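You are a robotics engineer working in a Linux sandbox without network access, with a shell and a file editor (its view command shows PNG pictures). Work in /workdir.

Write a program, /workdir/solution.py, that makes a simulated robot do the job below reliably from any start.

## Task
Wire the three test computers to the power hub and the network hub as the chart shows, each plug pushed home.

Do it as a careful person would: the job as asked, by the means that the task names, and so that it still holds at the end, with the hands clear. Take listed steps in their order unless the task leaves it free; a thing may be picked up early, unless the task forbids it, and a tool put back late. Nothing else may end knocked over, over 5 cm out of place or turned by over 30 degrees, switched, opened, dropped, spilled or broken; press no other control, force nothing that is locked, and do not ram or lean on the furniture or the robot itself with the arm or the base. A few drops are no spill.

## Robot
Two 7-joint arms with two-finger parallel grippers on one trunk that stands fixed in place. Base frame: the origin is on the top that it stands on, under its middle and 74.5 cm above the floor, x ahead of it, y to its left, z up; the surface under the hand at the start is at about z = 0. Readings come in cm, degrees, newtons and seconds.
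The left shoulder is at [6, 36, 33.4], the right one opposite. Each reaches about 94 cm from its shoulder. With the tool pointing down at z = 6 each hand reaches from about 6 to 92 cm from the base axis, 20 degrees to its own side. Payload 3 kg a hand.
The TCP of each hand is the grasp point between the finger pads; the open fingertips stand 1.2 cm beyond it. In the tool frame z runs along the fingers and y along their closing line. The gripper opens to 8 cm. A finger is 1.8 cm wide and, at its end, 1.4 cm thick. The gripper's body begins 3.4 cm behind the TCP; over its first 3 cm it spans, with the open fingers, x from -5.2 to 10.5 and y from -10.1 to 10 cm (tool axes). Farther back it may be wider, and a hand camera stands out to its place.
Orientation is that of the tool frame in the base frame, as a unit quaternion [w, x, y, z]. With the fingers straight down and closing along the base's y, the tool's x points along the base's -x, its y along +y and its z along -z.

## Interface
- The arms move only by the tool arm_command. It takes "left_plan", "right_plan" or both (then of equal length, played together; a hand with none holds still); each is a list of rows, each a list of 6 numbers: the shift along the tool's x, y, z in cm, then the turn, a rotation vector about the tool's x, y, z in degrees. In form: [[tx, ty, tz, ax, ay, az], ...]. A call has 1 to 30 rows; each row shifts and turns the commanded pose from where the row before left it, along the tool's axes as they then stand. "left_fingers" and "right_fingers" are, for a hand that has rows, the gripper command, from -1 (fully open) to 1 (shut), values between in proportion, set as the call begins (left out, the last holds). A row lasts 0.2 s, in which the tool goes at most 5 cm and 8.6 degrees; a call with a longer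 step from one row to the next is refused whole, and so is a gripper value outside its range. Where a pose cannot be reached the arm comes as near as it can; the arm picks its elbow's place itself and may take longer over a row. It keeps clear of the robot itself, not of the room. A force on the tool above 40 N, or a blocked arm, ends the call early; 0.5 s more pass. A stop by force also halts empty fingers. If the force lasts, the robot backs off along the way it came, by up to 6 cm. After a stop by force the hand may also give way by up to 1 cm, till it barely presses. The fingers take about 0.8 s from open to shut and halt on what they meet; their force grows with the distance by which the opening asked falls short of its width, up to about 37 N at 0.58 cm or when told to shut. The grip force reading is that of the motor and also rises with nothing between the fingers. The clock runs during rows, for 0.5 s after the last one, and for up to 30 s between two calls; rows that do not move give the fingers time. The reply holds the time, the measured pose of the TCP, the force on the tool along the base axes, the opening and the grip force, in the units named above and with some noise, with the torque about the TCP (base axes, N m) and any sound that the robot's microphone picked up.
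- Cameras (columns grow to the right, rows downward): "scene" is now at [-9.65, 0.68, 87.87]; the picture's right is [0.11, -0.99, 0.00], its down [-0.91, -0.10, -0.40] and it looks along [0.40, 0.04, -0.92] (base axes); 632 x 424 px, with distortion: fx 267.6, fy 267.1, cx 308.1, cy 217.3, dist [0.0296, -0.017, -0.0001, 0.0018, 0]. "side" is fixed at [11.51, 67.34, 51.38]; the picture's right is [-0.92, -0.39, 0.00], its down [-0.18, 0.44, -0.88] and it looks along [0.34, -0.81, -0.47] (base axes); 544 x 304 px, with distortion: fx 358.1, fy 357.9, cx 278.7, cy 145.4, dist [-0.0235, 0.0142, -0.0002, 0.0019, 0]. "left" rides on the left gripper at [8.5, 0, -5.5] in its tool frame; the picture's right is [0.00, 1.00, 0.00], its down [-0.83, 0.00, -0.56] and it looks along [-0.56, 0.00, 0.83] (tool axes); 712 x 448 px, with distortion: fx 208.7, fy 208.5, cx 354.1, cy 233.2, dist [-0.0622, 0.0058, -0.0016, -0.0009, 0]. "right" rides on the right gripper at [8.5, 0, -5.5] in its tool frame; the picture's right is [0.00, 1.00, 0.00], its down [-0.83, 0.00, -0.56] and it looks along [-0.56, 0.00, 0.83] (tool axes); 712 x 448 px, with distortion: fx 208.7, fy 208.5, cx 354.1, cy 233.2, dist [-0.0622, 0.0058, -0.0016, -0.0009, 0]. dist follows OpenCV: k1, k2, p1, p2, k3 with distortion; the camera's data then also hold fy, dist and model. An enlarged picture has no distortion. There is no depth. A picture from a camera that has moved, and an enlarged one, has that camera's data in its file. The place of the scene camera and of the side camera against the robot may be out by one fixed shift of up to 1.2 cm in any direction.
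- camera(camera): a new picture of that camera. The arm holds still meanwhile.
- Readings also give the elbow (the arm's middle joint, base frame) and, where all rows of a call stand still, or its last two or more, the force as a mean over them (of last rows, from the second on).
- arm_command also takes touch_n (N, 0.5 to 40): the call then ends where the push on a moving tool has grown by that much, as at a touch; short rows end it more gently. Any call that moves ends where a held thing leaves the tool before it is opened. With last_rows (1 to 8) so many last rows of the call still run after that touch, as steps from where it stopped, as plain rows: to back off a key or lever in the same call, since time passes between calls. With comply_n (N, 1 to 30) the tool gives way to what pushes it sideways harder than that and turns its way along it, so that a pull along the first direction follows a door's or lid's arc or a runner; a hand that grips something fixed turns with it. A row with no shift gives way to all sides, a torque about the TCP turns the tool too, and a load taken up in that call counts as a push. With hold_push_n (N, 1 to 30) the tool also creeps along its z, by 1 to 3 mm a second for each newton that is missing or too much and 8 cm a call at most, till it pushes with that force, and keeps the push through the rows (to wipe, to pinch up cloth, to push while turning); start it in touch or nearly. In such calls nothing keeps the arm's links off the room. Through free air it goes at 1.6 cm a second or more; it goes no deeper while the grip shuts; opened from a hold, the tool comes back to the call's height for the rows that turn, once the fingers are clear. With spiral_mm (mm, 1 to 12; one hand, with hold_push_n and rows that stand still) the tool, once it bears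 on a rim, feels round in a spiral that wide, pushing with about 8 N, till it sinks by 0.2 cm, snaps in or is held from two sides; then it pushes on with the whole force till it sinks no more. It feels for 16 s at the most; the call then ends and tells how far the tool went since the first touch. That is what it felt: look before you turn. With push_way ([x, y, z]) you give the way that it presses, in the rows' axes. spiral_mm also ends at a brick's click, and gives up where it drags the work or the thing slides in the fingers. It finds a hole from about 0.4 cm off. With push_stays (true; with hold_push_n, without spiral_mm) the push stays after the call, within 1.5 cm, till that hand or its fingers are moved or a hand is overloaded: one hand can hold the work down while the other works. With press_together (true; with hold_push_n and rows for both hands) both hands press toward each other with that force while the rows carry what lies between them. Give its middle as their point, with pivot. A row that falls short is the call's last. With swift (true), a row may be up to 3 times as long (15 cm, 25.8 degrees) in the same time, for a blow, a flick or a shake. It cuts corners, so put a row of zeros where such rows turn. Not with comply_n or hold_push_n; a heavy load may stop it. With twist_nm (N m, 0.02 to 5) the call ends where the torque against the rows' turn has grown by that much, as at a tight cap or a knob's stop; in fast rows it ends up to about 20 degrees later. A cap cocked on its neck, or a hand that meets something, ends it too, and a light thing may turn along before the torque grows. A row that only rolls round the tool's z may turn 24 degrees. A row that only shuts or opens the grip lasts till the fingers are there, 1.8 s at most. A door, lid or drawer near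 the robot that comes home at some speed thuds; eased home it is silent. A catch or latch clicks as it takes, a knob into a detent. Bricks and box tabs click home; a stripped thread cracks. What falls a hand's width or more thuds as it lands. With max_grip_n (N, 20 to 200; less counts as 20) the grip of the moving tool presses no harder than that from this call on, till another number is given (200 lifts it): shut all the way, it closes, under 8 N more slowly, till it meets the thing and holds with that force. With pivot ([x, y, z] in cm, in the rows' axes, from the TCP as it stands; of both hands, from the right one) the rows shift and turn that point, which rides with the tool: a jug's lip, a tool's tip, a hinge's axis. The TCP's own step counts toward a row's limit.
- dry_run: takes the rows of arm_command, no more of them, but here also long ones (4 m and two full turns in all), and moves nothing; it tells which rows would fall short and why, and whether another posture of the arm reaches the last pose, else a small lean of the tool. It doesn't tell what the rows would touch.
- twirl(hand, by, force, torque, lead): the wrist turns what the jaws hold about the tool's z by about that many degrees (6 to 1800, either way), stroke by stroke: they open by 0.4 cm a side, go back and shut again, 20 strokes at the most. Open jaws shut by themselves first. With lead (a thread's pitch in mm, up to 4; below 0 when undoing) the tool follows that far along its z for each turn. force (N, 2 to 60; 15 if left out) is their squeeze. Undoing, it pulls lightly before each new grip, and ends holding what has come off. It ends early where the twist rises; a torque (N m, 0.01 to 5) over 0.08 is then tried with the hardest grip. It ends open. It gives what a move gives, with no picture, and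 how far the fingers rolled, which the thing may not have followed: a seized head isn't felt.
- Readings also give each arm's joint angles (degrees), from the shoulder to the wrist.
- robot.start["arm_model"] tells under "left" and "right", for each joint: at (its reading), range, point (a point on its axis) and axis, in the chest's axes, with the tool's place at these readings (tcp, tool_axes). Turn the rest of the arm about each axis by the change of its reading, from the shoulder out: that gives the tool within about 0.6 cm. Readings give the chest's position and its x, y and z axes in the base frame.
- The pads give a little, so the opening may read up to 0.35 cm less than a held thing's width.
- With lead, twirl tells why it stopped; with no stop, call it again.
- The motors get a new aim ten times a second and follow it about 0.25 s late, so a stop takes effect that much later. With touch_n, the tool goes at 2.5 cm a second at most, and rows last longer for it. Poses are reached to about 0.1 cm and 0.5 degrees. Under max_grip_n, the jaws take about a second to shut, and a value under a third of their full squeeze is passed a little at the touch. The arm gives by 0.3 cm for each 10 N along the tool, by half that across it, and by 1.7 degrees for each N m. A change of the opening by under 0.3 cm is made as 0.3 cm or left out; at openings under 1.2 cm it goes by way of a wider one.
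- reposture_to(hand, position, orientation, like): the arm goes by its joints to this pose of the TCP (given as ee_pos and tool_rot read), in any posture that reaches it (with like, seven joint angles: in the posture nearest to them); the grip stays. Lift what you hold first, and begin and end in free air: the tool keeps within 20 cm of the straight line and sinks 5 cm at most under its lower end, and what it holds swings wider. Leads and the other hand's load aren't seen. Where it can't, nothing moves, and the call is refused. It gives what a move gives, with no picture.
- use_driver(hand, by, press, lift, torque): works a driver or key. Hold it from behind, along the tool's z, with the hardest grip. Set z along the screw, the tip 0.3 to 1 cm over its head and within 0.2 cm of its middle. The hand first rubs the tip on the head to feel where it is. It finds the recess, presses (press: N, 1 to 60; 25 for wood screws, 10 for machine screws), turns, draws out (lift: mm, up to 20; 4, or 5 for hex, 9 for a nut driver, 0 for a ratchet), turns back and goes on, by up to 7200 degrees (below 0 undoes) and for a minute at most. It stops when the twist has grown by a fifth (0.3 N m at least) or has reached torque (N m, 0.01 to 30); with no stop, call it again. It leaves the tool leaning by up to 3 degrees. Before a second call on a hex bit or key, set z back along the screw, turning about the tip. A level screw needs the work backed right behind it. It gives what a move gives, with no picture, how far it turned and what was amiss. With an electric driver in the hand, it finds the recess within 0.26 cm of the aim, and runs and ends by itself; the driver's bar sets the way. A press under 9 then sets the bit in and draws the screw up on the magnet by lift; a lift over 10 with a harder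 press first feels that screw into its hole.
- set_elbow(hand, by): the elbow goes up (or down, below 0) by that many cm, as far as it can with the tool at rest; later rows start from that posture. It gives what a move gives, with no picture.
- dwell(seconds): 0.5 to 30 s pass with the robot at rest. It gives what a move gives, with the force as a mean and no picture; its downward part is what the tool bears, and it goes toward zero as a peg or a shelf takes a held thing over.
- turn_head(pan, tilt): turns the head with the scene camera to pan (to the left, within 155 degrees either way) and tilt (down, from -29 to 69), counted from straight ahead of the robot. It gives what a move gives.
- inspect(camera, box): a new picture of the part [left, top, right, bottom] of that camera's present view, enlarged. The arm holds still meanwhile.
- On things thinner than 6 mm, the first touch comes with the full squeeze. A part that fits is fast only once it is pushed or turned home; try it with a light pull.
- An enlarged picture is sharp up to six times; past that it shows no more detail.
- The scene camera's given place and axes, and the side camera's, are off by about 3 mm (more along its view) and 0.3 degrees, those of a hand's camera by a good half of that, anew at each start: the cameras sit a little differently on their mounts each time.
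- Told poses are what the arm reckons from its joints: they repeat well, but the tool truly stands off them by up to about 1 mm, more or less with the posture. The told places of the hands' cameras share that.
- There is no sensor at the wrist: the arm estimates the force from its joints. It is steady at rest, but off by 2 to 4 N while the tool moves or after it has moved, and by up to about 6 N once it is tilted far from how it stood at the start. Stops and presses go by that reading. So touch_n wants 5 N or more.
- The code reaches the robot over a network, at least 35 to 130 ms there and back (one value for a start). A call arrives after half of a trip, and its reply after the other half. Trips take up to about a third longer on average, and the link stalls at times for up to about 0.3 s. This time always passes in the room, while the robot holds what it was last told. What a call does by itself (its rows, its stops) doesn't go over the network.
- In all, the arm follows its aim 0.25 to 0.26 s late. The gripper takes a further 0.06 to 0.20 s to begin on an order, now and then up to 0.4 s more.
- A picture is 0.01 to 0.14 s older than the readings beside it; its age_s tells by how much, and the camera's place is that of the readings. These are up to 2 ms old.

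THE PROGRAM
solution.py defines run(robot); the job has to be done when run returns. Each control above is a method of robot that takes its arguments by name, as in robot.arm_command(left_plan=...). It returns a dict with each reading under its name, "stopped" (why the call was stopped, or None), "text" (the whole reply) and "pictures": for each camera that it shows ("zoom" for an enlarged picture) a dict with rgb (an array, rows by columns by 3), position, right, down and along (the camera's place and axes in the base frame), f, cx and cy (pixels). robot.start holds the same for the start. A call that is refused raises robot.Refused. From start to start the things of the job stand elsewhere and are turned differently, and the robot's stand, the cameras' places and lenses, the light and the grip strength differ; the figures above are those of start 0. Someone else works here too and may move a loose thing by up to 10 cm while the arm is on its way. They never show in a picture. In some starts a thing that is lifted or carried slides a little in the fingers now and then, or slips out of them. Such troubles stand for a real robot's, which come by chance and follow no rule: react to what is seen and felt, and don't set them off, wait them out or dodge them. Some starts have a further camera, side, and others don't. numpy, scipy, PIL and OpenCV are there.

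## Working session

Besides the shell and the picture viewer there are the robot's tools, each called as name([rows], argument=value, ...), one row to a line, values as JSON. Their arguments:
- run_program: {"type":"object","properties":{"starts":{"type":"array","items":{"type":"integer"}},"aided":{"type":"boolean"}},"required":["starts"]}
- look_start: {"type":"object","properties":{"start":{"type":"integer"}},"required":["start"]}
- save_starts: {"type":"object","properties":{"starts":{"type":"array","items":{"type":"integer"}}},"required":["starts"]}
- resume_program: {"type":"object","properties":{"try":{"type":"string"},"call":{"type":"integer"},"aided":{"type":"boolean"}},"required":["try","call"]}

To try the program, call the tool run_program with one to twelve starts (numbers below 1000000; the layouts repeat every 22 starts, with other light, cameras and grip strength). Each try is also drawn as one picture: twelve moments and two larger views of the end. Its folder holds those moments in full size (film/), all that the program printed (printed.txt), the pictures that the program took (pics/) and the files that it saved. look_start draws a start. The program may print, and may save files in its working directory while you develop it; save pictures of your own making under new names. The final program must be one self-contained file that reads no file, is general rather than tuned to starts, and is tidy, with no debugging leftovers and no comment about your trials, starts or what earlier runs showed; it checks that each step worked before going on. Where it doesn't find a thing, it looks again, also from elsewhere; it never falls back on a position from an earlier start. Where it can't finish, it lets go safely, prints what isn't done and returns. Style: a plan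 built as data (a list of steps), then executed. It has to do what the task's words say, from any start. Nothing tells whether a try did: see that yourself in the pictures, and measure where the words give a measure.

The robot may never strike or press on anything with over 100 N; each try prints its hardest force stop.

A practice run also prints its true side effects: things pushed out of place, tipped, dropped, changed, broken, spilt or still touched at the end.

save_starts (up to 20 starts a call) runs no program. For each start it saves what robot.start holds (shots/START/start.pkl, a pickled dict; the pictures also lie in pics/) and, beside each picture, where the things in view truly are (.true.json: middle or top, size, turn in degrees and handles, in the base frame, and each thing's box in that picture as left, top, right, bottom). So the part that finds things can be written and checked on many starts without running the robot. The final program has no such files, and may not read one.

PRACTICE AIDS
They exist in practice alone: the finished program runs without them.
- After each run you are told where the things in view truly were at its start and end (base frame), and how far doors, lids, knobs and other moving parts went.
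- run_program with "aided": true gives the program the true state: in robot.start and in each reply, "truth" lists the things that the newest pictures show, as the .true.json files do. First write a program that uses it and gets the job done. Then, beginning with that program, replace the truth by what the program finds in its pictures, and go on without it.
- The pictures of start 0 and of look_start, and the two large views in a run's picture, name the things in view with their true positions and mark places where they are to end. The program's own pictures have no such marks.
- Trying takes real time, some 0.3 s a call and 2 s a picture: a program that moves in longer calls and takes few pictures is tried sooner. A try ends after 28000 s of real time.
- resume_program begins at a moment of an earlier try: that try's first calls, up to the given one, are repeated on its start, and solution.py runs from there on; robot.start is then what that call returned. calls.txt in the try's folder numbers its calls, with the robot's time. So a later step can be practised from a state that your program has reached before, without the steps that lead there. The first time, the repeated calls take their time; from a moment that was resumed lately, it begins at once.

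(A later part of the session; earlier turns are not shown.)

```bash
cd /workdir; cat dev/parts/80_job.py
```

```text
# ------------------------------------------------------------------ the order of the wires

End = namedtuple("End", "plug socket trouble hooked")


def side_of(wire, socket):
    """1 for the left socket of a wire, -1 for the right one."""
    return np.sign(2 * socket.y - sum(end.y for end in wire.sockets))


def hook_pulls(rig, loops, wire, plug, socket):
    """How far each hung wire is dragged aside when a plug whose cable lies under it is lifted over to a socket.

    It counts for more where the plug's cable will bend away from the pull, since the hook then can't slide off.
    """
    y, pulls = across_of(rig, plug.xy), []
    for other, loop in loops.items():
        low, high = sorted(end.y for end in other.sockets)
        leftward = (socket.y - (low if y < low else high)) * (y <= high)
        rightward = ((high if y > high else low) - socket.y) * (y >= low)
        stuck = (rightward if side_of(wire, socket) > 0 else leftward) > 0
        under = smoothstep(within([loop], [plug.xy, *plug.cable[:13:3]]), -1.5, -0.3)
        pulls.append(under * (max(leftward, rightward, 0.0) + 4.0 * stuck))
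    return np.array(pulls)


def loose_end(rig, loops, wire, plug, socket, trouble=0.0):
    """A plug with its socket, and whether it would hook a hung wire badly on its way there."""
    return End(plug, socket, trouble, bool((hook_pulls(rig, loops, wire, plug, socket) > 4.5).any()))


def match_ends(rig, loops, wire, lead):
    """The plugs of a free lead with their sockets, and the trouble of moving each one first, least first.

    The first move should open the fold wide, so that the other plug only turns where it lies: a narrow fold pushes
    it against the rig, and a taut cable drags it. The first plug can be freed from a hook, the second one hardly.
    Like plugs go to the side on which they leave the fold, so that crossed ones come apart.
    """
    across = {plug: across_of(rig, plug.xy) for plug in lead}
    if wire.colour == "black":
        sockets = dict(zip(sorted(lead, key=lambda plug: -plug.width),
                           sorted(wire.sockets, key=lambda socket: socket.kind)))
    else:
        sockets = dict(zip(sorted(lead, key=lambda plug: across_of(rig, plug.half[-11])),
                           sorted(wire.sockets, key=lambda socket: socket.y)))
    pulls = {plug: ((hook_pulls(rig, loops, wire, plug, sockets[plug]) / 6) ** 2).sum() for plug in lead}
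    ends = []
    for plug, socket in sockets.items():
        gap, way = (socket.y - across[plug.partner]) * side_of(wire, socket), max(depth_of(rig, plug.xy) - 4, 4.0)
        span = np.hypot(gap, depth_of(rig, plug.partner.xy) - BODY - RELIEF)
        trouble = (0.7 * max(3 - gap, 0) + 0.03 * way * max(10 - gap, 0) + 0.03 * max(gap - 18, 0)
                   + 0.3 * max(span - 28, 0) + min(pulls[plug], 1.0) + min(2 * pulls[plug.partner], 6.0)
                   + 6.0 * plug.pinned)
        ends.append(loose_end(rig, loops, wire, plug, socket, trouble))
    return sorted(ends, key=lambda end: end.trouble)


def in_the_way(course, lead):
    """How much a cable along a course would hinder taking the plugs of a lead."""
    return sum(smoothstep(np.linalg.norm(course - plug.xy, axis=1).min(), 3.6, 2.0) for plug in lead)


def clasped(crossed):
    return len({crossing.under for crossing in crossed}) == 2


def buried(crossed):
    return {crossing.under for crossing in crossed} == {True}


def upset(rig, crossed, ends, other):
    """How much the wiring of a lead would upset another that crosses it.

    One that lies wholly on top is thrown into disorder. Where the two are clasped, one has to go first: the other
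    is lifted where it lies on top near a plug, and dragged along.
    """
    if not clasped(crossed):
        return 7.0 * buried(crossed)
    middle = across_of(rig, middle_of(other))
    away = {plug: (socket.y - across_of(rig, plug.xy)) * np.sign(across_of(rig, plug.xy) - middle)
            for plug, socket, *_ in ends}
    return sum(np.interp(behind, [8.0, 15.0], [2.5, 0.4]) + 0.15 * max(away[plug], 0.0)
               for plug, behind, under in crossed if under)


def order_wires(bench, hung, wires, leads):
    """The wires in the order that leaves the fewest plugs under cables, each with where its lead lies."""
    rig, crossed = bench.rig, {pair: crossings(bench, *pair) for pair in itertools.permutations(leads, 2)}

    @functools.cache
    def hindered(wire, lead, other):
        return (in_the_way(np.concatenate([plug.half for plug in other]), lead)
                + upset(rig, crossed[lead, other], match_ends(rig, {}, wire, lead), other))

    @functools.cache
    def alone(wire, lead, before):
        loops = {**hung, **{other: likely_loop(rig, other) for other in before}}
        depths = [within([loop], [plug.xy]) for loop in loops.values() for plug in lead]
        covered = np.interp(depths, [-3.5, 0, 4, 7], [0, 0.7, 0.8, 0.3]).sum()
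        return match_ends(rig, loops, wire, lead)[0].trouble + covered

    @functools.cache
    def shaken(lead, later):
        """A lead drags along one that it is clasped with, which upsets any that lies on top of that one."""
        return 5.0 * sum(clasped(crossed[lead, a]) and buried(crossed[a, b])
                         for a, b in itertools.permutations(later, 2))

    def trouble(order):
        order, total = [(wire, lead) for wire, lead in order if lead], 0.0
        for k, (wire, lead) in enumerate(order):
            before, later = frozenset(other for other, _ in order[:k]), frozenset(other for _, other in order[k + 1:])
            total += alone(wire, lead, before) + shaken(lead, later)
            total += sum(hindered(wire, lead, other) for other in later)
        return total

    shares = []
    for colour in sorted({wire.colour for wire in wires}):
        own = [wire for wire in wires if wire.colour == colour]
        found = ([lead for lead in leads if lead[0].colour == colour] + [None] * len(own))[:len(own)]
        shares.append([list(zip(own, share)) for share in itertools.permutations(found)])
    best = min((order for share in itertools.product(*shares) for order in itertools.permutations(sum(share, []))),
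               key=trouble)
    return [(wire, lead and middle_of(lead)) for wire, lead in sorted(best, key=lambda item: item[1] is None)]


# ------------------------------------------------------------------ the job

class Job:
    """The state of the work, and the steps that advance it; each step tells whether it worked.

    One hand works at a time while the other is parked. Each suits the side of the bench away from its shoulder.
    """

    VIEWPOINTS = ((-14.0, -1.0), (-9.0, 9.0), (-9.0, -9.0), (-17.0, 5.0))

    def __init__(self, robot):
        self.robot, self.sounds = robot, []
        self.hands = [Hand(robot, name, self.sounds) for name in ("right", "left")]
        self.hand = self.wires = self.doubted = None
        self.seated, self.loops, self.failures, self.fumbles, self.drags_left = {}, {}, [], 0, 18
        self.setbacks, self.droops, self.tippings, self.snags = Counter(), Counter(), Counter(), Counter()

    @property
    def rig(self):
        return self.hand.rig

    @property
    def room(self):
        return Room(self.hand, self.seated, self.loops)

    def room_for(self, hand, *poses):
        """The room of either hand, once it has gone to its lookout and on through some poses."""
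        return Room(hand, self.seated, self.loops, [self.lookout(hand), *poses])

    def over_rig(self, x, y, z, pitch=0.0):
        return Pose(at_height(on_rig(self.rig, [x, y, 0.0]), z), self.rig[3], pitch)

    def lookout(self, hand, viewpoint=0):
        """The pose from which a hand sees the whole bench in front of the rig."""
        x, y = self.VIEWPOINTS[viewpoint % len(self.VIEWPOINTS)]
        eye = at_height(on_rig(hand.rig, [x, y, 0.0]), 45.0)
        eye[1] = np.clip(eye[1], hand.arm.shoulder[1] - 54, hand.arm.shoulder[1] + 54)
        return camera_pose(eye, hand.rig[3], -25.0)

    def come_up(self, viewpoint=0):
        hand = self.hand
        if np.linalg.norm(hand.aim.place - self.lookout(hand, viewpoint).place) < 0.5:
            return
        twisted = abs(hand.aim.yaw - self.rig[3]) > 120
        goal = hand.aim.at(28.0)._replace(pitch=-10.0) if twisted else self.lookout(hand, viewpoint)
        hand.move(*self.room.retreat(hand.aim), goal, rest=2)
        if twisted or abs(hand.joints[2]) > 12:
            hand.swing_to(self.lookout(hand, viewpoint))

    def hands_in_turn(self):
        return sorted(self.hands, key=lambda hand: hand is not self.hand)

    def use(self, hand):
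        """Parks the working hand if it is the other one, and brings this one over the bench."""
        if hand is not self.hand:
            if self.hand:
                self.come_up()
                self.hand.park()
            self.hand = hand
            hand.swing_to(self.lookout(hand))

    # -------------------------------------------------------------- getting ready

    def find_rig(self):
        rig = spot_rig(View(self.robot.start["pictures"]["scene"]))
        for hand in self.hands:
            hand.park()
        for pan in (0.0, -30.0, 30.0):
            if rig is None:
                self.robot.turn_head(pan=pan, tilt=60.0)
                rig = spot_rig(View(self.robot.camera(camera="scene")["pictures"]["scene"]))
        for hand in self.hands:
            hand.rig = rig
        return rig is not None

    def measure_sockets(self):
        """Lets each hand measure the sockets for itself; one that can't takes no part in the work."""
        self.hands = [hand for hand in self.hands if self.calibrate(hand)]
        if self.hands:
            self.use(self.hands[-1])
        return bool(self.hands)

    def face_sockets(self, y, back, zoom, **fingers):
        """A picture of the sockets round a place in their row, or None where the arm doesn't get to."""
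        for pitch in (0.0, -10.0, -20.0):
            pose = self.over_rig(-back - 0.08 * pitch, y, 10.0, pitch)
            if self.hand.arm.may_reach(pose) and self.room.passes(pose):
                self.hand.move(pose, rest=2, **fingers)
                return self.hand.look(on_rig(self.rig, [0.0, y, 0.5]), zoom)
        return None

    def calibrate(self, hand):
        """Calibrates a hand's camera on its open fingers, then fits the rig to the rims of the sockets."""
        self.use(hand)
        middle = [socket for socket in SOCKETS.values() if abs(socket.y) < 11]
        for y, back in ((0.0, 3.0), (2.0, 4.5), (-3.0, 2.0), (4.0, 3.0)):
            view = self.face_sockets(y, back, 2.2, opening=8.0)
            shift = view and camera_shift(view, hand.opening)
            if shift is not None:
                hand.shift = shift
                view.eye = view.tcp + view.tool @ (CAMERA_PLACE + shift)
                rig, share = fit_rims([view], search_rims(view, self.rig, middle), middle, [1, 1, 1, 2])
                if share > 0.5:
                    views = [view, self.face_sockets(17.0, back, 3.0), self.face_sockets(-17.0, back, 3.0)]
                    rig, share = fit_rims(list(filter(None, views)), rig, list(SOCKETS.values()), [1, 1, 1, 2])
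                if share > 0.5:
                    hand.rig = rig
                    return True
        return False

    def read_wiring(self):
        for hand, (x, y, z) in itertools.product(self.hands[::-1], ((3, 0, 36), (0, 3, 33), (5, -3, 40), (-4, 0, 36))):
            pose = self.over_rig(x, y, z)
            if hand.arm.may_reach(pose):
                self.use(hand)
                hand.move(self.over_rig(-3.0, y, z), pose, rest=1)
                self.wires = read_chart(hand.look(on_rig(self.rig, [14.0, 0.0, 5.0]), 2.2), self.rig)
                if self.wires:
                    return True
        return False

    # -------------------------------------------------------------- looking

    def survey(self, viewpoint=0):
        """The map of the whole bench in front of the rig; notes where the joined wires hang."""
        self.come_up(viewpoint)
        views = [self.hand.look(at_height(on_rig(self.rig, [-17.0, side, 0.0]), 0.0), 2.45) for side in (14.0, -14.0)]
        bench = Bench(views, self.rig, on_rig(self.rig, [-18.0, 0.0, 0.0]), (22.0, 42.0))
        self.loops = {wire: traced_loop(bench, wire) for wire in self.wires if self.joined(wire)}
        return bench

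    def loose_leads(self, bench, colour):
        wires = [wire for wire in self.wires if wire.colour == colour and not self.joined(wire)]
        anchors = [socket for wire in wires for socket in wire.sockets if socket in self.seated]
        return find_leads(bench, colour, len(wires), anchors, self.seated) if wires else []

    def free_leads(self, bench):
        return [lead for colour in bench.maps for lead in self.loose_leads(bench, colour) if not lead[1].socket]

    def joined(self, wire):
        return all(socket in self.seated for socket in wire.sockets)

    def close_pose(self, hand, plug):
        """The pose from which a hand best sees a plug from above, or None."""
        room, middle = self.room_for(hand), at_height(plug.xy - 1.5 * heading(plug.yaw)[:2], 21.0)
        away = unit(at_height(middle - hand.arm.shoulder, 0.0))
        options = sorted(itertools.product((0, 3, -3, 6, -6), (-25, -35, -12, 0), (0, 30, -30)),
                         key=lambda option: 0.3 * abs(option[0]) + 0.03 * abs(option[1] + 25) + 0.01 * abs(option[2]))
        poses = (camera_pose(middle + ahead * away, hand.rig[3] + yaw, pitch) for ahead, pitch, yaw in options)
        return next((pose for pose in poses if room.admits(pose, 8.0) and room.passes(pose)), None)

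    def look_closely(self, pose, plug):
        """The map round a plug from above, and the plug on it; None for a plug that has gone."""
        middle = at_height(plug.xy - 1.5 * heading(plug.yaw)[:2], 0.0)
        self.hand.move(pose, rest=1)
        bench = Bench([self.hand.look(middle, 2.4)], self.rig, middle, (12.0, 14.0), 0.05)
        return bench, refine_plug(bench, plug)

    # -------------------------------------------------------------- making room

    def drag(self, plugs, choose):
        """Moves a lead along the bench by the best grasp that choose(room, plug) finds; tells whether there is one."""
        options = []
        for hand, (rank, plug) in itertools.product(self.hands_in_turn(), enumerate(plugs if self.drags_left else ())):
            trouble = 1.0 * (hand is not self.hand) + 0.7 * rank
            grasp = all(trouble < total for total, *_ in options) and choose(self.room_for(hand), plug)
            if grasp:
                options.append((trouble + grasp.cost, hand, plug, grasp))
        if options:
            _, hand, plug, grasp = min(options, key=lambda option: option[0])
            self.use(hand)
            self.drags_left -= 1
            if self.pick_up(plug, grasp):
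                hand.move(grasp.leave, stride=0.5, touch_n=6.5)
< truncated lines 302-395 >
...ef deliver(self, bench, wire, end, grasp):
        """Takes the held plug to the socket that it fits, or else lays it down where it can be taken better."""
        hand, behind, side = self.hand, grasp.hold.behind, side_of(wire, end.socket)
        lift = hand.tcp[2] - grasp_pose(grasp).place[2] + roll_lift(grasp.roll, grasp.opening)
        empty = sorted(set(wire.sockets) - set(self.seated), key=lambda socket: socket != end.socket)
        socket = next((socket for socket in empty if self.holds_plug_for(socket)), None)
        on_its_side = not socket and any(abs(hand.gripped - SHAPES[other.kind].height) < 0.09 for other in wire.sockets)
        droop, left = 0.0, grasp_pose(grasp)
        if grasp.leave:
            hand.move(grasp.leave, stride=0.5, touch_n=6.5)
            if hand.stopped and self.snags[end.socket] < 2:
                self.snags[end.socket] += 1
                self.failures.append(grasp.hold.xy)
                return self.release()
            left = hand.aim.at(left.place[2])
        if socket and grasp.direct:
            if self.push_in(socket, planned_grip(socket.kind, grasp.pitch, behind, lift), end.hooked):
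                self.seated[socket] = wire.colour
                return
            droop = self.droops[socket]
        else:
            self.failures.append(end.plug.xy)
        shares = (0.0,) if behind > TAIL else (1.0, 0.6, 0.3, 0.0)
        pitches = [grasp.pitch + (-1) ** grasp.backward * share * (droop + 10) for share in shares]
        rest = choose_rest(bench, self.room, end.plug, grasp, end.socket, side, pitches, self.failures)
        self.tippings[end.socket] += on_its_side
        count = self.tippings[end.socket]
        if not (rest and on_its_side and count > 1 and self.tip_over(rest, count)):
            self.put_down(rest or left, 4.0 if behind > TAIL + 0.3 else TRAVEL_Z)

    def holds_plug_for(self, socket):
        return SHAPES[socket.kind].width - 0.09 < self.hand.gripped < SHAPES[socket.kind].widest

    def pick_up(self, plug, grasp):
        """Takes hold as planned, and tells whether something of about the right thickness is in the fingers.

        A grasp with no opening only sets the shut fingers down. Where sweeping keeps failing it is left out, since it
        also moves a plug that lies on top of the cable.
        """
        hand, pose, thin = self.hand, grasp_pose(grasp), grasp.hold.behind > TAIL
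        if not hand.move(pose.at(TRAVEL_Z + 1), opening=grasp.opening, rest=1):
            hand.unreached.append(pose)
            return False
        spot = at_height(pose.place, 0.5)
        if self.doubted is None or np.linalg.norm(plug.xy - self.doubted) > 0.5:
            fresh = Bench([hand.look(spot, 3.0)], self.rig, spot, (6.0, 6.0), 0.05)
            if not still_there(fresh, plug, grasp.hold.behind):
                self.doubted = plug.xy
                return False
        if grasp.entry and self.fumbles % 3 != 2:
            hand.move(grasp.entry.at(TRAVEL_Z), opening=0.0, rest=3)
            if hand.move(grasp.entry, stride=0.5, touch_n=9.0):
                hand.move(pose.moved(SWEEP_LIFT * UP), stride=0.4, touch_n=9.0)
            hand.set_fingers(grasp.opening)
        else:
            hand.move(pose.moved(3.8 * UP), stride=1.0)
        if not hand.stopped:
            hand.move(pose, stride=0.3, touch_n=9.0)
        if np.linalg.norm(hand.tcp - pose.place) < 0.45:
            hand.set_fingers(0.0)
            if not grasp.opening or 0.19 < hand.gripped < (0.8 if thin else 1.75):
                self.fumbles = 0
                return True
            hand.set_fingers(grasp.opening)
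        elif not hand.stopped:
            hand.unreached.append(pose)
        self.failures.append(pose.place[:2])
        self.fumbles += 1
        self.withdraw()
        return False

    def square_up(self, socket, grasp):
        """Takes a plug that the fingers have caught by its edges anew with the hand rolled; returns the grasp."""
        hand, widest = self.hand, SHAPES[socket.kind].widest
        for roll in (0.0, 13.0, -13.0) if socket.kind != "round" else ():
            rolled = grasp._replace(roll=roll, opening=widest + 0.5)
            if hand.gripped > widest and self.room.clears(grasp_pose(rolled), rolled.opening):
                hand.move(hand.aim.moved(0.3 * UP), opening=rolled.opening, rest=2)
                hand.move(grasp_pose(rolled), stride=0.3, touch_n=9.0)
                hand.set_fingers(0.0)
                grasp = rolled
        return grasp

    def carry(self, pose, z=TRAVEL_Z):
        """Takes what the hand holds over the other cables to above a pose; tells whether it still holds it."""
        hand, width = self.hand, self.hand.opening
        if hand.rise_to(z, stride=0.5, touch_n=7.0):
            hand.move(pose.at(hand.aim.place[2]), stride=0.5, touch_n=7.0)
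        return hand.opening > max(0.6 * width, 0.1)

    def put_down(self, pose, z):
        """Lays down what the hand holds: along the bench where the way is short, else by way of a height."""
        hand = self.hand
        if np.linalg.norm(pose.place - hand.aim.place) < 7.0:
            hand.move(hand.aim.at(max(hand.aim.place[2], pose.place[2] + 0.6)), stride=0.5)
            hand.move(pose.moved(0.6 * UP), stride=0.5, touch_n=7.0)
        elif not self.carry(pose, z):
            return self.release()
        down = pose._replace(place=at_height(hand.aim.place, pose.place[2] + 0.1), yaw=hand.aim.yaw)
        hand.move(down, stride=0.5, touch_n=9.0)
        self.release()

    def release(self):
        self.hand.set_fingers(self.hand.opening + 1.2)
        self.withdraw()

    def withdraw(self):
        """Takes the empty hand up from among the cables. One that clings to a finger is slackened till it lets go."""
        hand = self.hand
        hand.rise_to(3.8, stride=1.0)
        hand.set_fingers(1.3)
        for aside in (0.0, 3.0, -6.0):
            way = self.room.retreat(hand.aim)
            if not way or hand.move(*way, stride=0.8, touch_n=6.5):
                return
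            slack = hand.aim.at(TRAVEL_Z).moved(turn(self.rig[3]) @ [2.0, aside, 0.0])
            if hand.stopped and self.room.admits(slack, 1.3):
                hand.move(slack, stride=0.5, touch_n=9.0)

    def tip_over(self, rest, count):
        """Rolls a plug that lay on its side and lets it settle, one way or the other by turns."""
        hand, above = self.hand, rest.at(8.5)
        for roll in np.array([55.0, -55.0]) * (-1) ** count:
            rolled = above._replace(roll=roll)
            away = rolled.moved(-5.0 * rolled.axes[:, 2])
            if self.room.clears(rolled, 3.0) and self.room.passes(above, rolled, away, above.at(14.0)):
                if self.carry(above, above.place[2]):
                    hand.move(rolled, rest=1)
                hand.set_fingers(3.0)
                hand.move(away, above.at(14.0), stride=2.0)
                return True
        return False

    def look_at_grip(self, socket, grip, hooked):
        """Brings the held plug before its socket, nose first, and measures on the way how it sits in the fingers.

        A hooked cable slides off toward the back when the plug is turned well into its way.
        """
        hand, views = self.hand, []
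        ready = pushing_pose(self.rig, socket, grip, -LOOK_GAP)
        ready = ready.at(max(TRAVEL_Z, ready.place[2] + 1.2))
        side = np.copysign(1.0, in_rig(self.rig, ready.place)[1] - in_rig(self.rig, hand.tcp)[1])
        hand.rise_to(TRAVEL_Z, stride=1.5)
        for angle in (55 * side, 22 * side, -22 * side, 0.0)[not hooked:]:
            aside = ready.moved(-1.5 * heading(self.rig[3]))._replace(yaw=ready.yaw + angle)
            way = [hand.aim.toward(aside, 0.15)._replace(yaw=aside.yaw), aside] if abs(angle) > 30 else [aside]
            if self.room.passes(*way, ready):
                break
        for poses in (way, [ready]):
            hand.move(*poses, stride=1.5, rest=1)
            views.append(hand.look(hand.tcp + 0.7 * hand.axes[:, 2], 4.0))
        return measure_grip(views, socket.kind, grip)

    def push_in(self, socket, grip, hooked):
        """Pushes the held plug home and lets go. A miss is felt round in a spiral, a jam is eased by tilting."""
        hand, shape, forward = self.hand, SHAPES[socket.kind], heading(self.rig[3])

        def snapped():
            """A pop after the snap was another plug's if the hand is still at the socket."""
            short = (home.place - hand.tcp) @ forward
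            return "snap" in self.sounds[heard:] and (self.sounds[-1] == "snap" or short < 0.25)

        for attempt, tilt in enumerate((0.0, 0.0, 5.0, -5.0)):
            seen = self.look_at_grip(socket, grip, hooked and not attempt)
            if not shape.width - 0.2 < hand.gripped < shape.widest + 0.1:
                return False
            if not attempt:
                self.droops[socket] = 30.0 * (self.droops[socket] < 15) if seen is None else 0.7 * (seen[2] - grip[2])
            grip = grip if seen is None else seen
            for lean in (tilt, tilt - 3.0, tilt + 3.0):
                before, home = (pushing_pose(self.rig, socket, grip, depth, lean) for depth in (-0.7, shape.tip))
                if self.room.clears(home.moved(-0.6 * forward), shape.width) and self.room.passes(before, home):
                    break
            else:
                return False
            heard = len(self.sounds)
            hand.move(before.moved(-0.7 * forward), stride=0.5, touch_n=12.0)
            hand.move(before, stride=0.5, rest=2)
            hand.move(before, rest=1)
            hand.move(home.moved(0.9 * forward), stride=0.2, touch_n=24.0, loaded=True)
            if not snapped():
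                hand.shift_by(-0.1 * forward, loaded=True)
                hand.command([STILL] * 2, hold_push_n=25.0, spiral_mm=5.0, push_way=(hand.axes.T @ forward).tolist())
                hand.take_measured()
            if snapped():
                self.let_go(shape)
                return True
            hand.shift_by(((before.place - hand.tcp) @ forward - 0.7) * forward, stride=0.4)
        return False

    def let_go(self, shape):
        """Eases the push on a plug in its socket, opens just enough and rises."""
        hand, forward = self.hand, heading(self.rig[3])
        hand.shift_by(((hand.tcp - hand.aim.place) @ forward) * forward, loaded=True)
        hand.set_fingers(shape.width + 0.45)
        hand.shift_by(4.0 * UP - 0.2 * forward, stride=1.0)

    # -------------------------------------------------------------- checking

    def press_home(self, socket):
        """Takes the plug in a socket and presses it home; a socket found empty is noted as such."""
        shape, forward = SHAPES[socket.kind], heading(self.rig[3])
        for hand, pitch in itertools.product(self.hands_in_turn(), (4, 12, -4, -10)):
            pose = pushing_pose(hand.rig, socket, planned_grip(socket.kind, pitch, 0.5), shape.tip)
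            if self.room_for(hand).passes(pose.at(TRAVEL_Z + 2), pose):
                self.use(hand)
                hand.rise_to(TRAVEL_Z + 2)
                hand.move(pose.at(TRAVEL_Z + 2), opening=shape.width + 0.5, rest=2)
                if hand.move(pose, stride=0.3, touch_n=9.0):
                    hand.set_fingers(0.0)
                    if self.holds_plug_for(socket):
                        hand.shift_by(2.0 * forward, stride=0.2, touch_n=22.0, loaded=True)
                    else:
                        del self.seated[socket]
                return self.let_go(shape)

    def check_seats(self):
        """Looks at the plugs that were put in and presses home the doubtful ones, or all if a loose one isn't seen."""
        pops, sound = self.sounds.count("pop"), set()
        self.sounds.clear()
        for y in (18.2, 8.0, 0.0, -8.0, -18.2):
            sockets = [socket for socket in self.seated if abs(socket.y - y) < 4]
            for hand in self.hands_in_turn() if sockets else ():
                self.use(hand)
                hand.rise_to(TRAVEL_Z + 2)
                view = self.face_sockets(y, 3.0, 4.0, opening=8.0)
                if view:
                    sound |= {socket for socket in sockets if sits_home(view, self.rig, socket)}
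                    break
        doubtful = [socket for socket in self.seated if socket not in sound]
        for socket in sorted(self.seated if len(doubtful) < pops else doubtful, key=lambda socket: socket.y):
            self.press_home(socket)

    # -------------------------------------------------------------- the end

    def lay_out(self, count):
        """Finds so many free leads, from other places if need be, and draws back those that lie too near the rig."""
        found = []
        while len(found) < len(self.VIEWPOINTS) and not any(len(leads) >= count for _, leads in found):
            bench = self.survey(len(found))
            found.append((bench, self.free_leads(bench)))
            if any(self.draw_back(bench, lead) for lead in found[-1][1]):
                found = []
        return max(found, key=lambda item: len(item[1]))

    def plan_wiring(self):
        """The wires still to be joined, each with where its lead lies: begun ones first, troublesome ones last."""
        self.check_seats()
        wires = [wire for wire in self.wires if not self.joined(wire) and self.setbacks[wire] < 3]
        fresh = [wire for wire in wires if self.seated.keys().isdisjoint(wire.sockets)]
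        order = [(wire, None) for wire in wires if wire not in fresh]
        if fresh:
            bench, leads = self.lay_out(len(fresh))
            order += order_wires(bench, self.loops, fresh, leads)
        return sorted(order, key=lambda item: self.setbacks[item[0]])

    def stand_clear(self):
        if self.hand:
            self.hand.set_fingers(max(self.hand.opening + 0.4, 1.9))
            self.come_up()


Step = namedtuple("Step", "what action arguments")


def run(robot):
    job = Job(robot)
    preparation = [Step("find the rig", job.find_rig, ()),
                   Step("measure the sockets", job.measure_sockets, ()),
                   Step("read the chart", job.read_wiring, ())]
    for step in preparation:
        if not step.action(*step.arguments):
            job.stand_clear()
            print(f"Nothing is wired: could not {step.what}.")
            return
    for _ in range(12):
        try:
            plan = [Step(f"join {wire.sockets[0].name} to {wire.sockets[1].name}", job.connect, (wire, near))
                    for wire, near in job.plan_wiring()]
            if not plan:
                break
            for step in plan:
                if not step.action(*step.arguments):
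                    break
        except robot.Refused:
            job.stand_clear()
    job.stand_clear()
    undone = [f"Not done: {a.name} to {b.name}." for _, (a, b) in job.wires if not {a, b} <= set(job.seated)]
    print("\n".join(undone) or "All six leads are in as the chart shows.")
```

```bash
cd /workdir; sed -n 298,398p dev/parts/80_job.py
```

```text
            self.use(hand)
            self.drags_left -= 1
            if self.pick_up(plug, grasp):
                hand.move(grasp.leave, stride=0.5, touch_n=6.5)
                self.release()
        return bool(options)

    def draw_back(self, bench, lead):
        """Draws back a free lead if a plug of it lies too near the rig."""
        shift, near = way_back(bench, lead), [plug for plug in lead if depth_of(self.rig, plug.xy) <= NEAREST]
        return shift is not None and self.drag(sorted(near, key=lambda plug: depth_of(self.rig, plug.xy)),
                                               lambda room, plug: choose_draw(bench, room, plug, shift, self.failures))

    def fetch(self, bench, ends, misses):
        """Pulls a plug into the open that can't be made out, or that lies so near the rig that it can't be taken."""
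        unseen = [end.plug for end in ends if not end.plug.score]
        near = [end.plug for end in ends if misses > 1 and depth_of(self.rig, end.plug.xy) < ROOMY]
        return (self.drag(unseen, lambda room, plug: choose_fetch(bench, room, plug, self.failures))
                or self.drag(near, lambda room, plug: choose_rake(bench, room, plug, self.failures))
                or self.drag(near, lambda room, plug: choose_fetch(bench, room, plug, self.failures)))

    def unhook(self, bench, end):
        """Swings a plug out from under the hung wires if it would hook one of them."""
        side = np.sign(end.socket.y - across_of(self.rig, end.plug.xy))
        return end.hooked and self.drag([end.plug],
                                        lambda room, plug: choose_swing(bench, room, plug, side, self.failures))

    def make_room(self, bench, ends, misses):
        """Moves a lead whose loose ends can't be taken well where they lie; tells whether it set about it."""
        return (ends and self.unhook(bench, ends[0])
                or len(ends) == 2 and self.draw_back(bench, [end.plug for end in ends])
                or misses > 0 and self.fetch(bench, ends, misses))

    # -------------------------------------------------------------- one wire

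    def loose_ends(self, wire, leads, near):
        """The plugs that could go in next, each with its socket."""
        empty = [socket for socket in wire.sockets if socket not in self.seated]
        if len(empty) == 1:
            return [loose_end(self.rig, self.loops, wire, a, empty[0]) for a, b in leads if b.socket in wire.sockets]
        free = sorted((lead for lead in leads if not lead[1].socket),
                      key=lambda lead: 0 if near is None else np.linalg.norm(middle_of(lead) - near))
        return match_ends(self.rig, self.loops, wire, free[0]) if free else []

    def choose_end(self, bench, ends):
        """Picks the end and the hand that suit best and looks closely; returns the end, its plug and the grasp."""
        options = []
        for end, hand in itertools.product(ends, self.hands):
            cramped = max(52 - np.linalg.norm(end.plug.xy - hand.arm.shoulder[:2]), 0.0)
            options.append((end.trouble + 0.03 * cramped + 0.4 * (hand is not self.hand), end, hand))
        ranked = []
        for trouble, end, hand in sorted(options, key=lambda option: option[0]):
            pose = all(trouble < total for total, *_ in ranked) and self.close_pose(hand, end.plug)
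            room = pose and self.room_for(hand, pose)
            grasp = room and choose_grasp(bench, room, end.plug, end.socket, self.failures, self.droops[end.socket])
            if grasp:
                ranked.append((trouble + grasp.cost, end, hand, pose))
        for _, end, hand, pose in sorted(ranked, key=lambda option: option[0]):
            self.use(hand)
            close, plug = self.look_closely(pose, end.plug)
            grasp = plug and choose_grasp(close, self.room, plug, end.socket, self.failures, self.droops[end.socket])
            if grasp:
                return end, plug, grasp
            self.come_up()
        return None

    def connect(self, wire, near):
        """Plugs in both ends of a wire, moving a plug to a better place first where it lies badly.

        It breaks off where another plug has come out meanwhile.
        """
        misses, drags, others = 0, 0, set(self.seated) - set(wire.sockets)
        for _ in range(14):
            if self.joined(wire) or misses > len(self.VIEWPOINTS):
                break
            self.come_up(misses)
            if "pop" in self.sounds:
                self.check_seats()
                if not others <= set(self.seated):
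                    return False
            bench = self.survey(misses)
            ends = self.loose_ends(wire, self.loose_leads(bench, wire.colour), near)
            most_drags = 2 + 2 * len(self.seated.keys() & wire.sockets) + bool(misses)
            if drags < most_drags and self.make_room(bench, ends, misses):
                drags += 1
                continue
            choice = self.choose_end(bench, [end for end in ends if end.plug.score])
            if not choice:
                misses += 1
                continue
            end, plug, grasp = choice
            near = plug.partner.xy
            if self.pick_up(plug, grasp):
                self.deliver(bench, wire, end, self.square_up(end.socket, grasp))
        self.setbacks[wire] += not self.joined(wire)
        return self.joined(wire)

    def deliver(self, bench, wire, end, grasp):
        """Takes the held plug to the socket that it fits, or else lays it down where it can be taken better."""
        hand, behind, side = self.hand, grasp.hold.behind, side_of(wire, end.socket)
        lift = hand.tcp[2] - grasp_pose(grasp).place[2] + roll_lift(grasp.roll, grasp.opening)
```

```bash
cd /workdir; cat dev/parts/70_hand.py dev/parts/45_arm.py; sed -n 1,150p dev/parts/50_grasp.py
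```

```text
# ------------------------------------------------------------------ the hands

STILL = [0.0] * 6


class Hand:
    """One hand: keeps the pose it was last told, moves it along straight lines and takes its pictures.

    rig is where the rig stands by this hand's own reckoning, shift how far its camera sits from its told place,
    unreached the poses that it has fallen short of.
    """

    def __init__(self, robot, name, sounds):
        self.robot, self.name, self.arm = robot, name, Arm(robot.start, name)
        self.lens = robot.start["pictures"][name]
        self.rig, self.shift, self.sounds, self.unreached = None, np.zeros(3), sounds, []
        self.aim = Pose(None, 0.0, 0.0)
        self.read(robot.start)
        self.take_measured()

    def read(self, reply):
        w, x, y, z = reply[f"{self.name}_tool_rot"]
        self.tcp = np.array(reply[f"{self.name}_ee_pos"], float)
        self.axes = Rotation.from_quat([x, y, z, w]).as_matrix()
        self.opening = float(reply[f"{self.name}_grip_width"])
        self.joints = np.array(reply[f"{self.name}_joint angles"], float)
        self.stopped = reply.get("stopped")
        self.listen(reply)

    def listen(self, reply):
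        self.sounds += [sound for sound in str(reply.get("heard")).split(", ") if sound in ("snap", "pop")]

    def take_measured(self):
        """Takes the measured pose for the one last told."""
        yaw, roll, pitch = Rotation.from_matrix(self.axes @ TOOL_DOWN).as_euler("ZXY", degrees=True)
        self.aim, self.aim_axes = Pose(self.tcp, self.aim.yaw + wrap(yaw - self.aim.yaw), -pitch, roll), self.axes

    def command(self, rows, opening=None, **options):
        if opening is not None:
            options[f"{self.name}_fingers"] = float(np.clip(1 - opening / 4, -1, 1))
        self.read(self.robot.arm_command(**{f"{self.name}_plan": rows}, **options))

    def rows_to(self, points):
        rows, place, axes = [], self.aim.place, self.aim_axes
        for point in points:
            spin = Rotation.from_matrix(axes.T @ point.axes).as_rotvec(degrees=True)
            spin *= min(1.0, 8.4 / (np.linalg.norm(spin) + 1e-9))
            rows.append([float(v) for v in (*(axes.T @ (point.place - place)), *spin)])
            place, axes = point.place, axes @ Rotation.from_rotvec(spin, degrees=True).as_matrix()
        return rows, axes

    def move(self, *poses, stride=4.0, rest=0, opening=None, loaded=False, **options):
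        """Goes through poses in straight lines and tells whether it got to the last.

        A loaded hand gives way, so its measured pose says nothing about the one it was told.
        """
        points = steps_between([self.aim, *poses], stride, 6.5)
        for first in range(0, len(points), 27):
            part, start = points[first:first + 27], self.aim
            rows, axes = self.rows_to(part)
            self.command(rows + [STILL] * (rest if part[-1] is points[-1] else 0), opening, **options)
            self.aim, self.aim_axes = part[-1], axes
            if self.stopped:
                self.take_measured()
                if "on the row's line" in self.stopped and np.allclose(start[1:], part[-1][1:]) and len(poses) == 1:
                    way = unit(part[-1].place - start.place)
                    self.aim, self.aim_axes = start.moved(((self.tcp - start.place) @ way) * way), axes
                return False
        off = np.linalg.norm(self.tcp - self.aim.place)
        skew = np.degrees(Rotation.from_matrix(self.axes.T @ self.aim_axes).magnitude())
        if not loaded and (off > (0.09 if rest else 0.4) or skew > (0.7 if rest else 2.0)):
            self.take_measured()
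        return loaded or (off < 0.8 and skew < 4.0)

    def shift_by(self, offset, **options):
        return self.move(self.aim.moved(offset), **options)

    def rise_to(self, z, **options):
        return self.aim.place[2] >= z or self.move(self.aim.at(z), **options)

    def swing_to(self, pose):
        """Goes by the joints to a pose in free air, with the elbow over the line from the shoulder to the hand."""
        x, y, z, w = map(float, Rotation.from_matrix(pose.axes).as_quat())
        try:
            self.read(self.robot.reposture_to(hand=self.name, position=pose.place.tolist(), orientation=[w, x, y, z],
                                              like=list(map(float, self.arm.upright(pose, self.joints)))))
        except self.robot.Refused:
            return self.move(pose)
        self.aim = pose
        self.take_measured()
        return not self.stopped

    def park(self):
        """Goes up out of the other arm's way."""
        self.swing_to(Pose(self.arm.shoulder + [40.0, 0.0, 40.0], 0.0, 30.0))

    @property
    def gripped(self):
        """The width of what the shut fingers hold, which is a little more than their opening since the pads give."""
        return self.opening + 0.07

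    def set_fingers(self, opening):
        self.command([STILL] * 4, opening)

    def look(self, point, zoom):
        """A picture of the hand's camera, enlarged round a point."""
        right, down, along = CAMERA_AXES @ self.axes.T
        whole = View({**self.lens, "position": self.tcp + self.axes @ CAMERA_PLACE,
                      "right": right, "down": down, "along": along}, self.shift)
        half = whole.size / zoom / 2
        middle = np.clip(whole.project(point), half, whole.size - half)
        box = [int(round(v)) for v in (*(middle - half), *(middle + half))]
        reply = self.robot.inspect(camera=self.name, box=box)
        self.listen(reply)
        return View(reply["pictures"]["zoom"], self.shift)


def camera_pose(eye, yaw, pitch):
    """The hand's pose that puts its camera at a place."""
    pose = Pose(eye, yaw, pitch)
    return pose.moved(-pose.axes @ CAMERA_PLACE)


# ------------------------------------------------------------------ the arms

WRIST, FLANGE = 8.8, 20.7


def steps_between(poses, stride, degrees):
    """The poses on straight lines through given ones, at most a stride and so many degrees apart."""
    points = []
    for last, pose in zip(poses, poses[1:]):
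        turning = np.linalg.norm(np.subtract(pose[1:], last[1:]))
        count = int(np.ceil(max(np.linalg.norm(pose.place - last.place) / stride, turning / degrees, 1e-6)))
        points += [last.toward(pose, k / count) for k in range(1, count + 1)]
    return points


class Arm:
    """A model of an arm, which foretells how its joints go: each step is the least that moves the tool as told."""

    MARGINS = np.array([6.0, 6.0, 6.0, 3.5, 8.0, 8.0, 8.0])

    def __init__(self, start, name):
        model, chest = start["arm_model"][name], np.array(start["chest axes"], float)
        self.side = 1.0 if name == "left" else -1.0
        self.points = start["chest position"] + np.array(model["point"]) @ chest
        self.hinges, self.tool = unit(np.array(model["axis"]) @ chest), (np.array(model["tool_axes"]) @ chest).T
        self.tcp, self.shoulder = start["chest position"] + np.array(model["tcp"]) @ chest, self.points[1]
        self.at, self.range = np.array(model["at"]), np.array(model["range"]).T

    def frames(self, joints):
        """The tool's place and axes, and a point on each joint's axis with its direction."""
        turns = Rotation.from_rotvec(self.hinges * (joints - self.at)[:, None], degrees=True).as_matrix()
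        axes, origin, points, hinges = np.eye(3), np.zeros(3), [], []
        for point, hinge, spin in zip(self.points, self.hinges, turns):
            points.append(origin + axes @ point)
            hinges.append(axes @ hinge)
            axes = axes @ spin
            origin = points[-1] - axes @ point
        return origin + axes @ self.tcp, axes @ self.tool, np.array(points), np.array(hinges)

    def follow(self, joints, poses):
        """The joint angles, step by step, along straight lines through poses."""
        course = [np.asarray(joints, float)]
        for pose in steps_between(poses, 2.0, 4.0) + [poses[-1]]:
            tcp, axes, points, hinges = self.frames(course[-1])
            effect = np.vstack([np.cross(hinges, tcp - points).T / 100, hinges.T])
            miss = np.append((pose.place - tcp) / 100, np.cross(axes.T, pose.axes.T).sum(0) / 2)
            step = effect.T @ np.linalg.solve(effect @ effect.T + 1e-5 * np.eye(6), miss)
            course.append(course[-1] + np.degrees(step))
        return np.array(course)

    def within_range(self, course):
        """Whether a course keeps off the stops and the stretched elbow, and has no sudden swing."""
        low = np.minimum(self.range[0] + self.MARGINS, course[0])
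        high = np.maximum(self.range[1] - self.MARGINS, course[0])
        return bool(((course >= low) & (course <= high)).all() and course[:, 3].min() > 55
                    and np.abs(np.diff(course, axis=0)).max() < 25)

    def may_reach(self, pose):
        """A quick test that rules out what is plainly too near, too far or turned too far."""
        flange = pose.place - FLANGE * pose.axes[:, 2] - self.shoulder
        span = np.linalg.norm(flange - WRIST * unit(at_height(flange, 0.0)))
        return 22.5 < span < 70 and -205 < self.side * (pose.yaw - yaw_of(flange)) < 115

    def upright(self, pose, joints):
        """Joint angles like the given ones, but with the elbow over the line from the shoulder to the hand."""
        bearing = yaw_of(pose.place - FLANGE * pose.axes[:, 2] - self.shoulder)
        return [-self.side * bearing, joints[1], 0.0, joints[3], 0.0, joints[5], self.side * (pose.yaw - bearing)]


# ------------------------------------------------------------------ where the hand fits

FINGER, TRAVEL_Z, SWEEP_LIFT, LOOK_GAP = 1.45, 7.4, 1.22, 1.6
HEAD_POST = np.array([-10.0, 0.0])
ROBOT_FEET = ((0.0, 0.0, 6.5), (4.0, 36.0, 12.8), (4.0, -36.0, 12.8))
HAND_BULGES, BULGE_ROOM = np.array([[0, 7, -7], [0, -7, -7], [8.5, 0, -6], [0, 0, -FLANGE]]), [14.0, 14.0, 13.0, 18.0]
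NEAREST, ROOMY = 6.8, 9.0
HAND_UNDERSIDE = np.concatenate([block([-2.15, 0.0, 2.15], np.linspace(-10.3, 10.3, 21), [-3.4]),
                                 block([-2.15, 2.15], np.linspace(-10.3, 10.3, 11), [-5.5]),
                                 block([-5.4, -4.1, -2.9], [-1.9, 0.0, 1.9], [-4.4, -6.0]),
                                 block([7.5, 9.6], [-1.7, 0.0, 1.7], [-5.1]), block([11.0], [-1.7, 1.7], [-7.0])])
FINGER_OUTLINE = np.concatenate([block([-0.9, 0.9], [0.0, FINGER], [1.2, 0.3, -0.5, -1.0]),
                                 block([-1.05, 1.05], [2.7], [-2.1])])


class Room:
    """What a hand has to keep clear of, and where its arm can go next, or after it has passed through some poses."""

    def __init__(self, hand, seated, loops, via=()):
        self.rig, self.arm, self.unreached = hand.rig, hand.arm, hand.unreached
        self.seats, self.loops = [socket.y for socket in seated], list(loops.values())
        self.joints, self.pose = hand.joints, hand.aim
        if via:
            self.joints, self.pose = self.arm.follow(self.joints, [self.pose, *via])[-1], via[-1]

    def top(self, points):
        """The height to keep above: over the rig, its rail, its plugs, what stands beside the work, and the robot."""
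        x, y, _ = np.moveaxis(in_rig(self.rig, points), -1, 0)
        top = np.where(np.abs(y) > 45, np.inf, np.where(np.abs(y) > 36, 3.6, 0.0))
        for foot_x, foot_y, radius in ROBOT_FEET:
            top[np.hypot(points[:, 0] - foot_x, points[:, 1] - foot_y) < radius] = np.inf
        top = np.maximum(top, 2.4 * ((x > -1.0) & (np.abs(y) < RIG_HALF + 3)))
        for seat in self.seats:
            under = np.abs(y - seat) < np.interp(x, [-7.0, -6.0, -3.4, -2.9], [0.0, 0.7, 0.75, 1.1])
            top = np.maximum(top, under * np.interp(x, [-4.0, -3.0], [4.4, 5.0]))
        return np.maximum(top, (BOX_TOP + 0.25) * ((x > -0.35) & (np.abs(y) < RIG_HALF + 0.4)))

    def clears(self, pose, opening):
        axes, finger = pose.axes, FINGER_OUTLINE + [0, opening / 2, 0]
        points = pose.place + np.concatenate([HAND_UNDERSIDE, finger, finger * [1, -1, 1]]) @ axes.T
        return bool((points[:, 2] > self.top(points)).all() and points[:len(HAND_UNDERSIDE), 2].min() > 1.5
                    and abs(in_rig(self.rig, pose.place - FLANGE * axes[:, 2])[1]) < 39)

    def admits(self, pose, opening):
        return self.arm.may_reach(pose) and self.clears(pose, opening)

    def retreat(self, pose):
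        """The way up from the work to where the hand may turn and travel freely, toward the middle of its reach."""
        reach = at_height(pose.place - self.arm.shoulder, 0.0)
        far = np.linalg.norm(reach) > 60
        shift, pitch = (-2 * unit(reach), pose.pitch) if far else (2 * heading(self.rig[3]), -10.0)
        way = pose.at(TRAVEL_Z + 2), Pose(at_height(pose.place + shift, 20.0), pose.yaw, pitch)
        return [step for step in way if step.place[2] > pose.place[2] + 0.5]

    def passes(self, *poses):
        """Whether the arm can go through poses and up again, clear of its stops, the robot itself and the side wall."""
        if any(np.linalg.norm(pose.place - other.place) < 4 and abs(pose.yaw - other.yaw) < 45
               for pose in poses for other in self.unreached):
            return False
        way = [self.pose, *poses, *self.retreat(poses[-1])]
        bulges = np.array([pose.place + HAND_BULGES @ pose.axes.T for pose in steps_between(way, 4.0, 15.0)])
        if (np.linalg.norm(bulges[..., :2] - self.arm.shoulder[:2] * [1, -1], axis=-1) < BULGE_ROOM).any():
            return False
        course = self.arm.follow(self.joints, way)
        elbows = np.array([self.arm.frames(joints)[2][3] for joints in course[::2]])
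        return (self.arm.within_range(course) and in_rig(self.rig, elbows)[:, 1].min() > -37.5
                and np.linalg.norm(elbows[:, :2] - HEAD_POST, axis=1).min() > 17)


class Clutter:
    """All that lies round some plugs of a lead and their cables: rigid is the other plugs, soft is the cables."""

    def __init__(self, bench, *plugs):
        self.bench, self.own, others = bench, bench.maps[plugs[0].colour], bench.others(plugs[0].colour)
        same = self.own
        for plug in plugs:
            forward = heading(plug.yaw)[:2]
            width = max(plug.width, SHAPES[plug.kind].width) + 0.45
            width += 0.9 * abs((plug.xy - bench.eye[:2]) @ heading(plug.yaw + 90)[:2]) / bench.eye[2]
            same = same * (1 - np.maximum(bench.stroke(plug.xy + np.outer([-1.1, 1.7], forward), width),
                                          bench.stroke(np.concatenate([[plug.xy], plug.cable[:40]]), 0.9)))
            same = np.maximum(same, self.cable_across(plug, width))
            others = others * (1 - bench.stroke(plug.xy + np.outer([1.5, 2.1], forward), width))
        self.rigid = np.zeros_like(same)
        for other in bench.plugs:
            apart = all(np.linalg.norm(other.xy - plug.xy) > 0.9 for plug in plugs)
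            if apart and other.score > 0.55 and other.width > 0.8:
                self.rigid = np.maximum(self.rigid, self.outline(other))
        self.soft = (smoothstep(np.maximum(same, others), 0.35, 0.7) * (1 - self.rigid)).astype(np.float32)

    def cable_across(self, plug, width):
        """A map of the cable of a plug's own colour that shows on both its sides, and so runs across it."""
        half = width / 2 + 0.2
        sides = plug.xy + spun(patch_of(np.arange(-3.0, 3.01, 0.1), [-half, half]), np.array(plug.yaw))
        shares = ndimage.uniform_filter1d(self.bench.at(self.own, sides).reshape(-1, 2), 3, axis=0)
        return self.bench.stroke(sides.reshape(-1, 2, 2)[shares.argmax(0), [0, 1]], CABLE) * (shares.max(0).min() > 0.8)

    def outline(self, plug):
        shape = SHAPES[plug.kind]
        front, half = BODY / 2 + shape.tip, shape.width / 2
        corners = np.array([[front, half], [front, -half], [-1.3, -half], [-1.9, 0.0], [-1.3, half]])
        corners = np.round(self.bench.pixels(plug.xy + spun(corners, np.array(plug.yaw)))).astype(np.int32)
        return cv2.fillPoly(np.zeros(self.bench.seen.shape, np.float32), [corners], 1.0)

    def area(self, image, xy, yaw, xs, ys):
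        """How many square cm of a map lie in a pair of strips, one on each side of a heading."""
        across = np.linspace(*ys, max(int((ys[1] - ys[0]) / 0.15), 2))
        grid = patch_of(np.linspace(*xs, int((xs[1] - xs[0]) / 0.2)), np.concatenate([across, -across]))
        share = self.bench.at(image, np.asarray(xy)[..., None, :] + spun(grid, np.array(yaw))).mean(-1)
        return 2 * (xs[1] - xs[0]) * (ys[1] - ys[0]) * share

    def hindrance(self, xy, yaw, opening):
        """How much is in the way of fingers that come down either side of a point."""
        inner, outer = opening / 2, opening / 2 + FINGER
        strips = ((self.rigid, 25.0, (0.0, outer + 0.15)), (self.rigid, 1.0, (outer, outer + 0.6)),
                  (self.soft, 1.8, (0.0, inner)), (self.soft, 0.7, (inner, outer + 0.1)))
        return sum(weight * self.area(image, xy, yaw, (-1.15, 1.0), ys) for image, weight, ys in strips)


# ------------------------------------------------------------------ taking a plug

Hold = namedtuple("Hold", "behind xy yaw width most_skew most_lift")
Grasp = namedtuple("Grasp", "cost hold yaw pitch roll opening backward direct entry leave",
                   defaults=[False, None, None])
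BODY_GRIPS, PITCHES, ROLLS = (0.0, 0.7), (4, 12, 20, -4, -10, -16, -22, -30), (0, 5, 10)


def roll_lift(roll, opening):
    """How much higher rolled fingers take a plug, since the lower one has to stay off the bench."""
    return (opening / 2 + FINGER - 0.7) * abs(np.sin(np.radians(roll)))


def finger_pose(xy, yaw, pitch, roll=0.0, opening=0.0):
    """The pose with the fingertips just off the bench and their pads either side of a point."""
    lean = np.radians(pitch)
    above = 1.2 * np.cos(lean) + 0.87 * abs(np.sin(lean)) - 0.43 + roll_lift(roll, opening)
    axis = at_height(xy, 0.55 + 0.7 * abs(np.sin(np.radians(roll))))
    return Pose(axis + turn(yaw, 0.0, roll) @ [-0.15 - 0.95 * np.tan(lean), 0.0, above], yaw, pitch, roll)


def grasp_pose(grasp):
    return finger_pose(grasp.hold.xy, grasp.yaw, grasp.pitch, grasp.roll, grasp.opening)


def planned_grip(kind, pitch, behind, lift=0.0):
    """A grip is where a plug's middle is ahead of the TCP and above it, and the hand's pitch against the plug."""
    ahead, _, above = [behind, 0.0, SHAPES[kind].height / 2 - lift] - finger_pose(np.zeros(2), 0.0, pitch).place
    return np.array([ahead, above, pitch])
```

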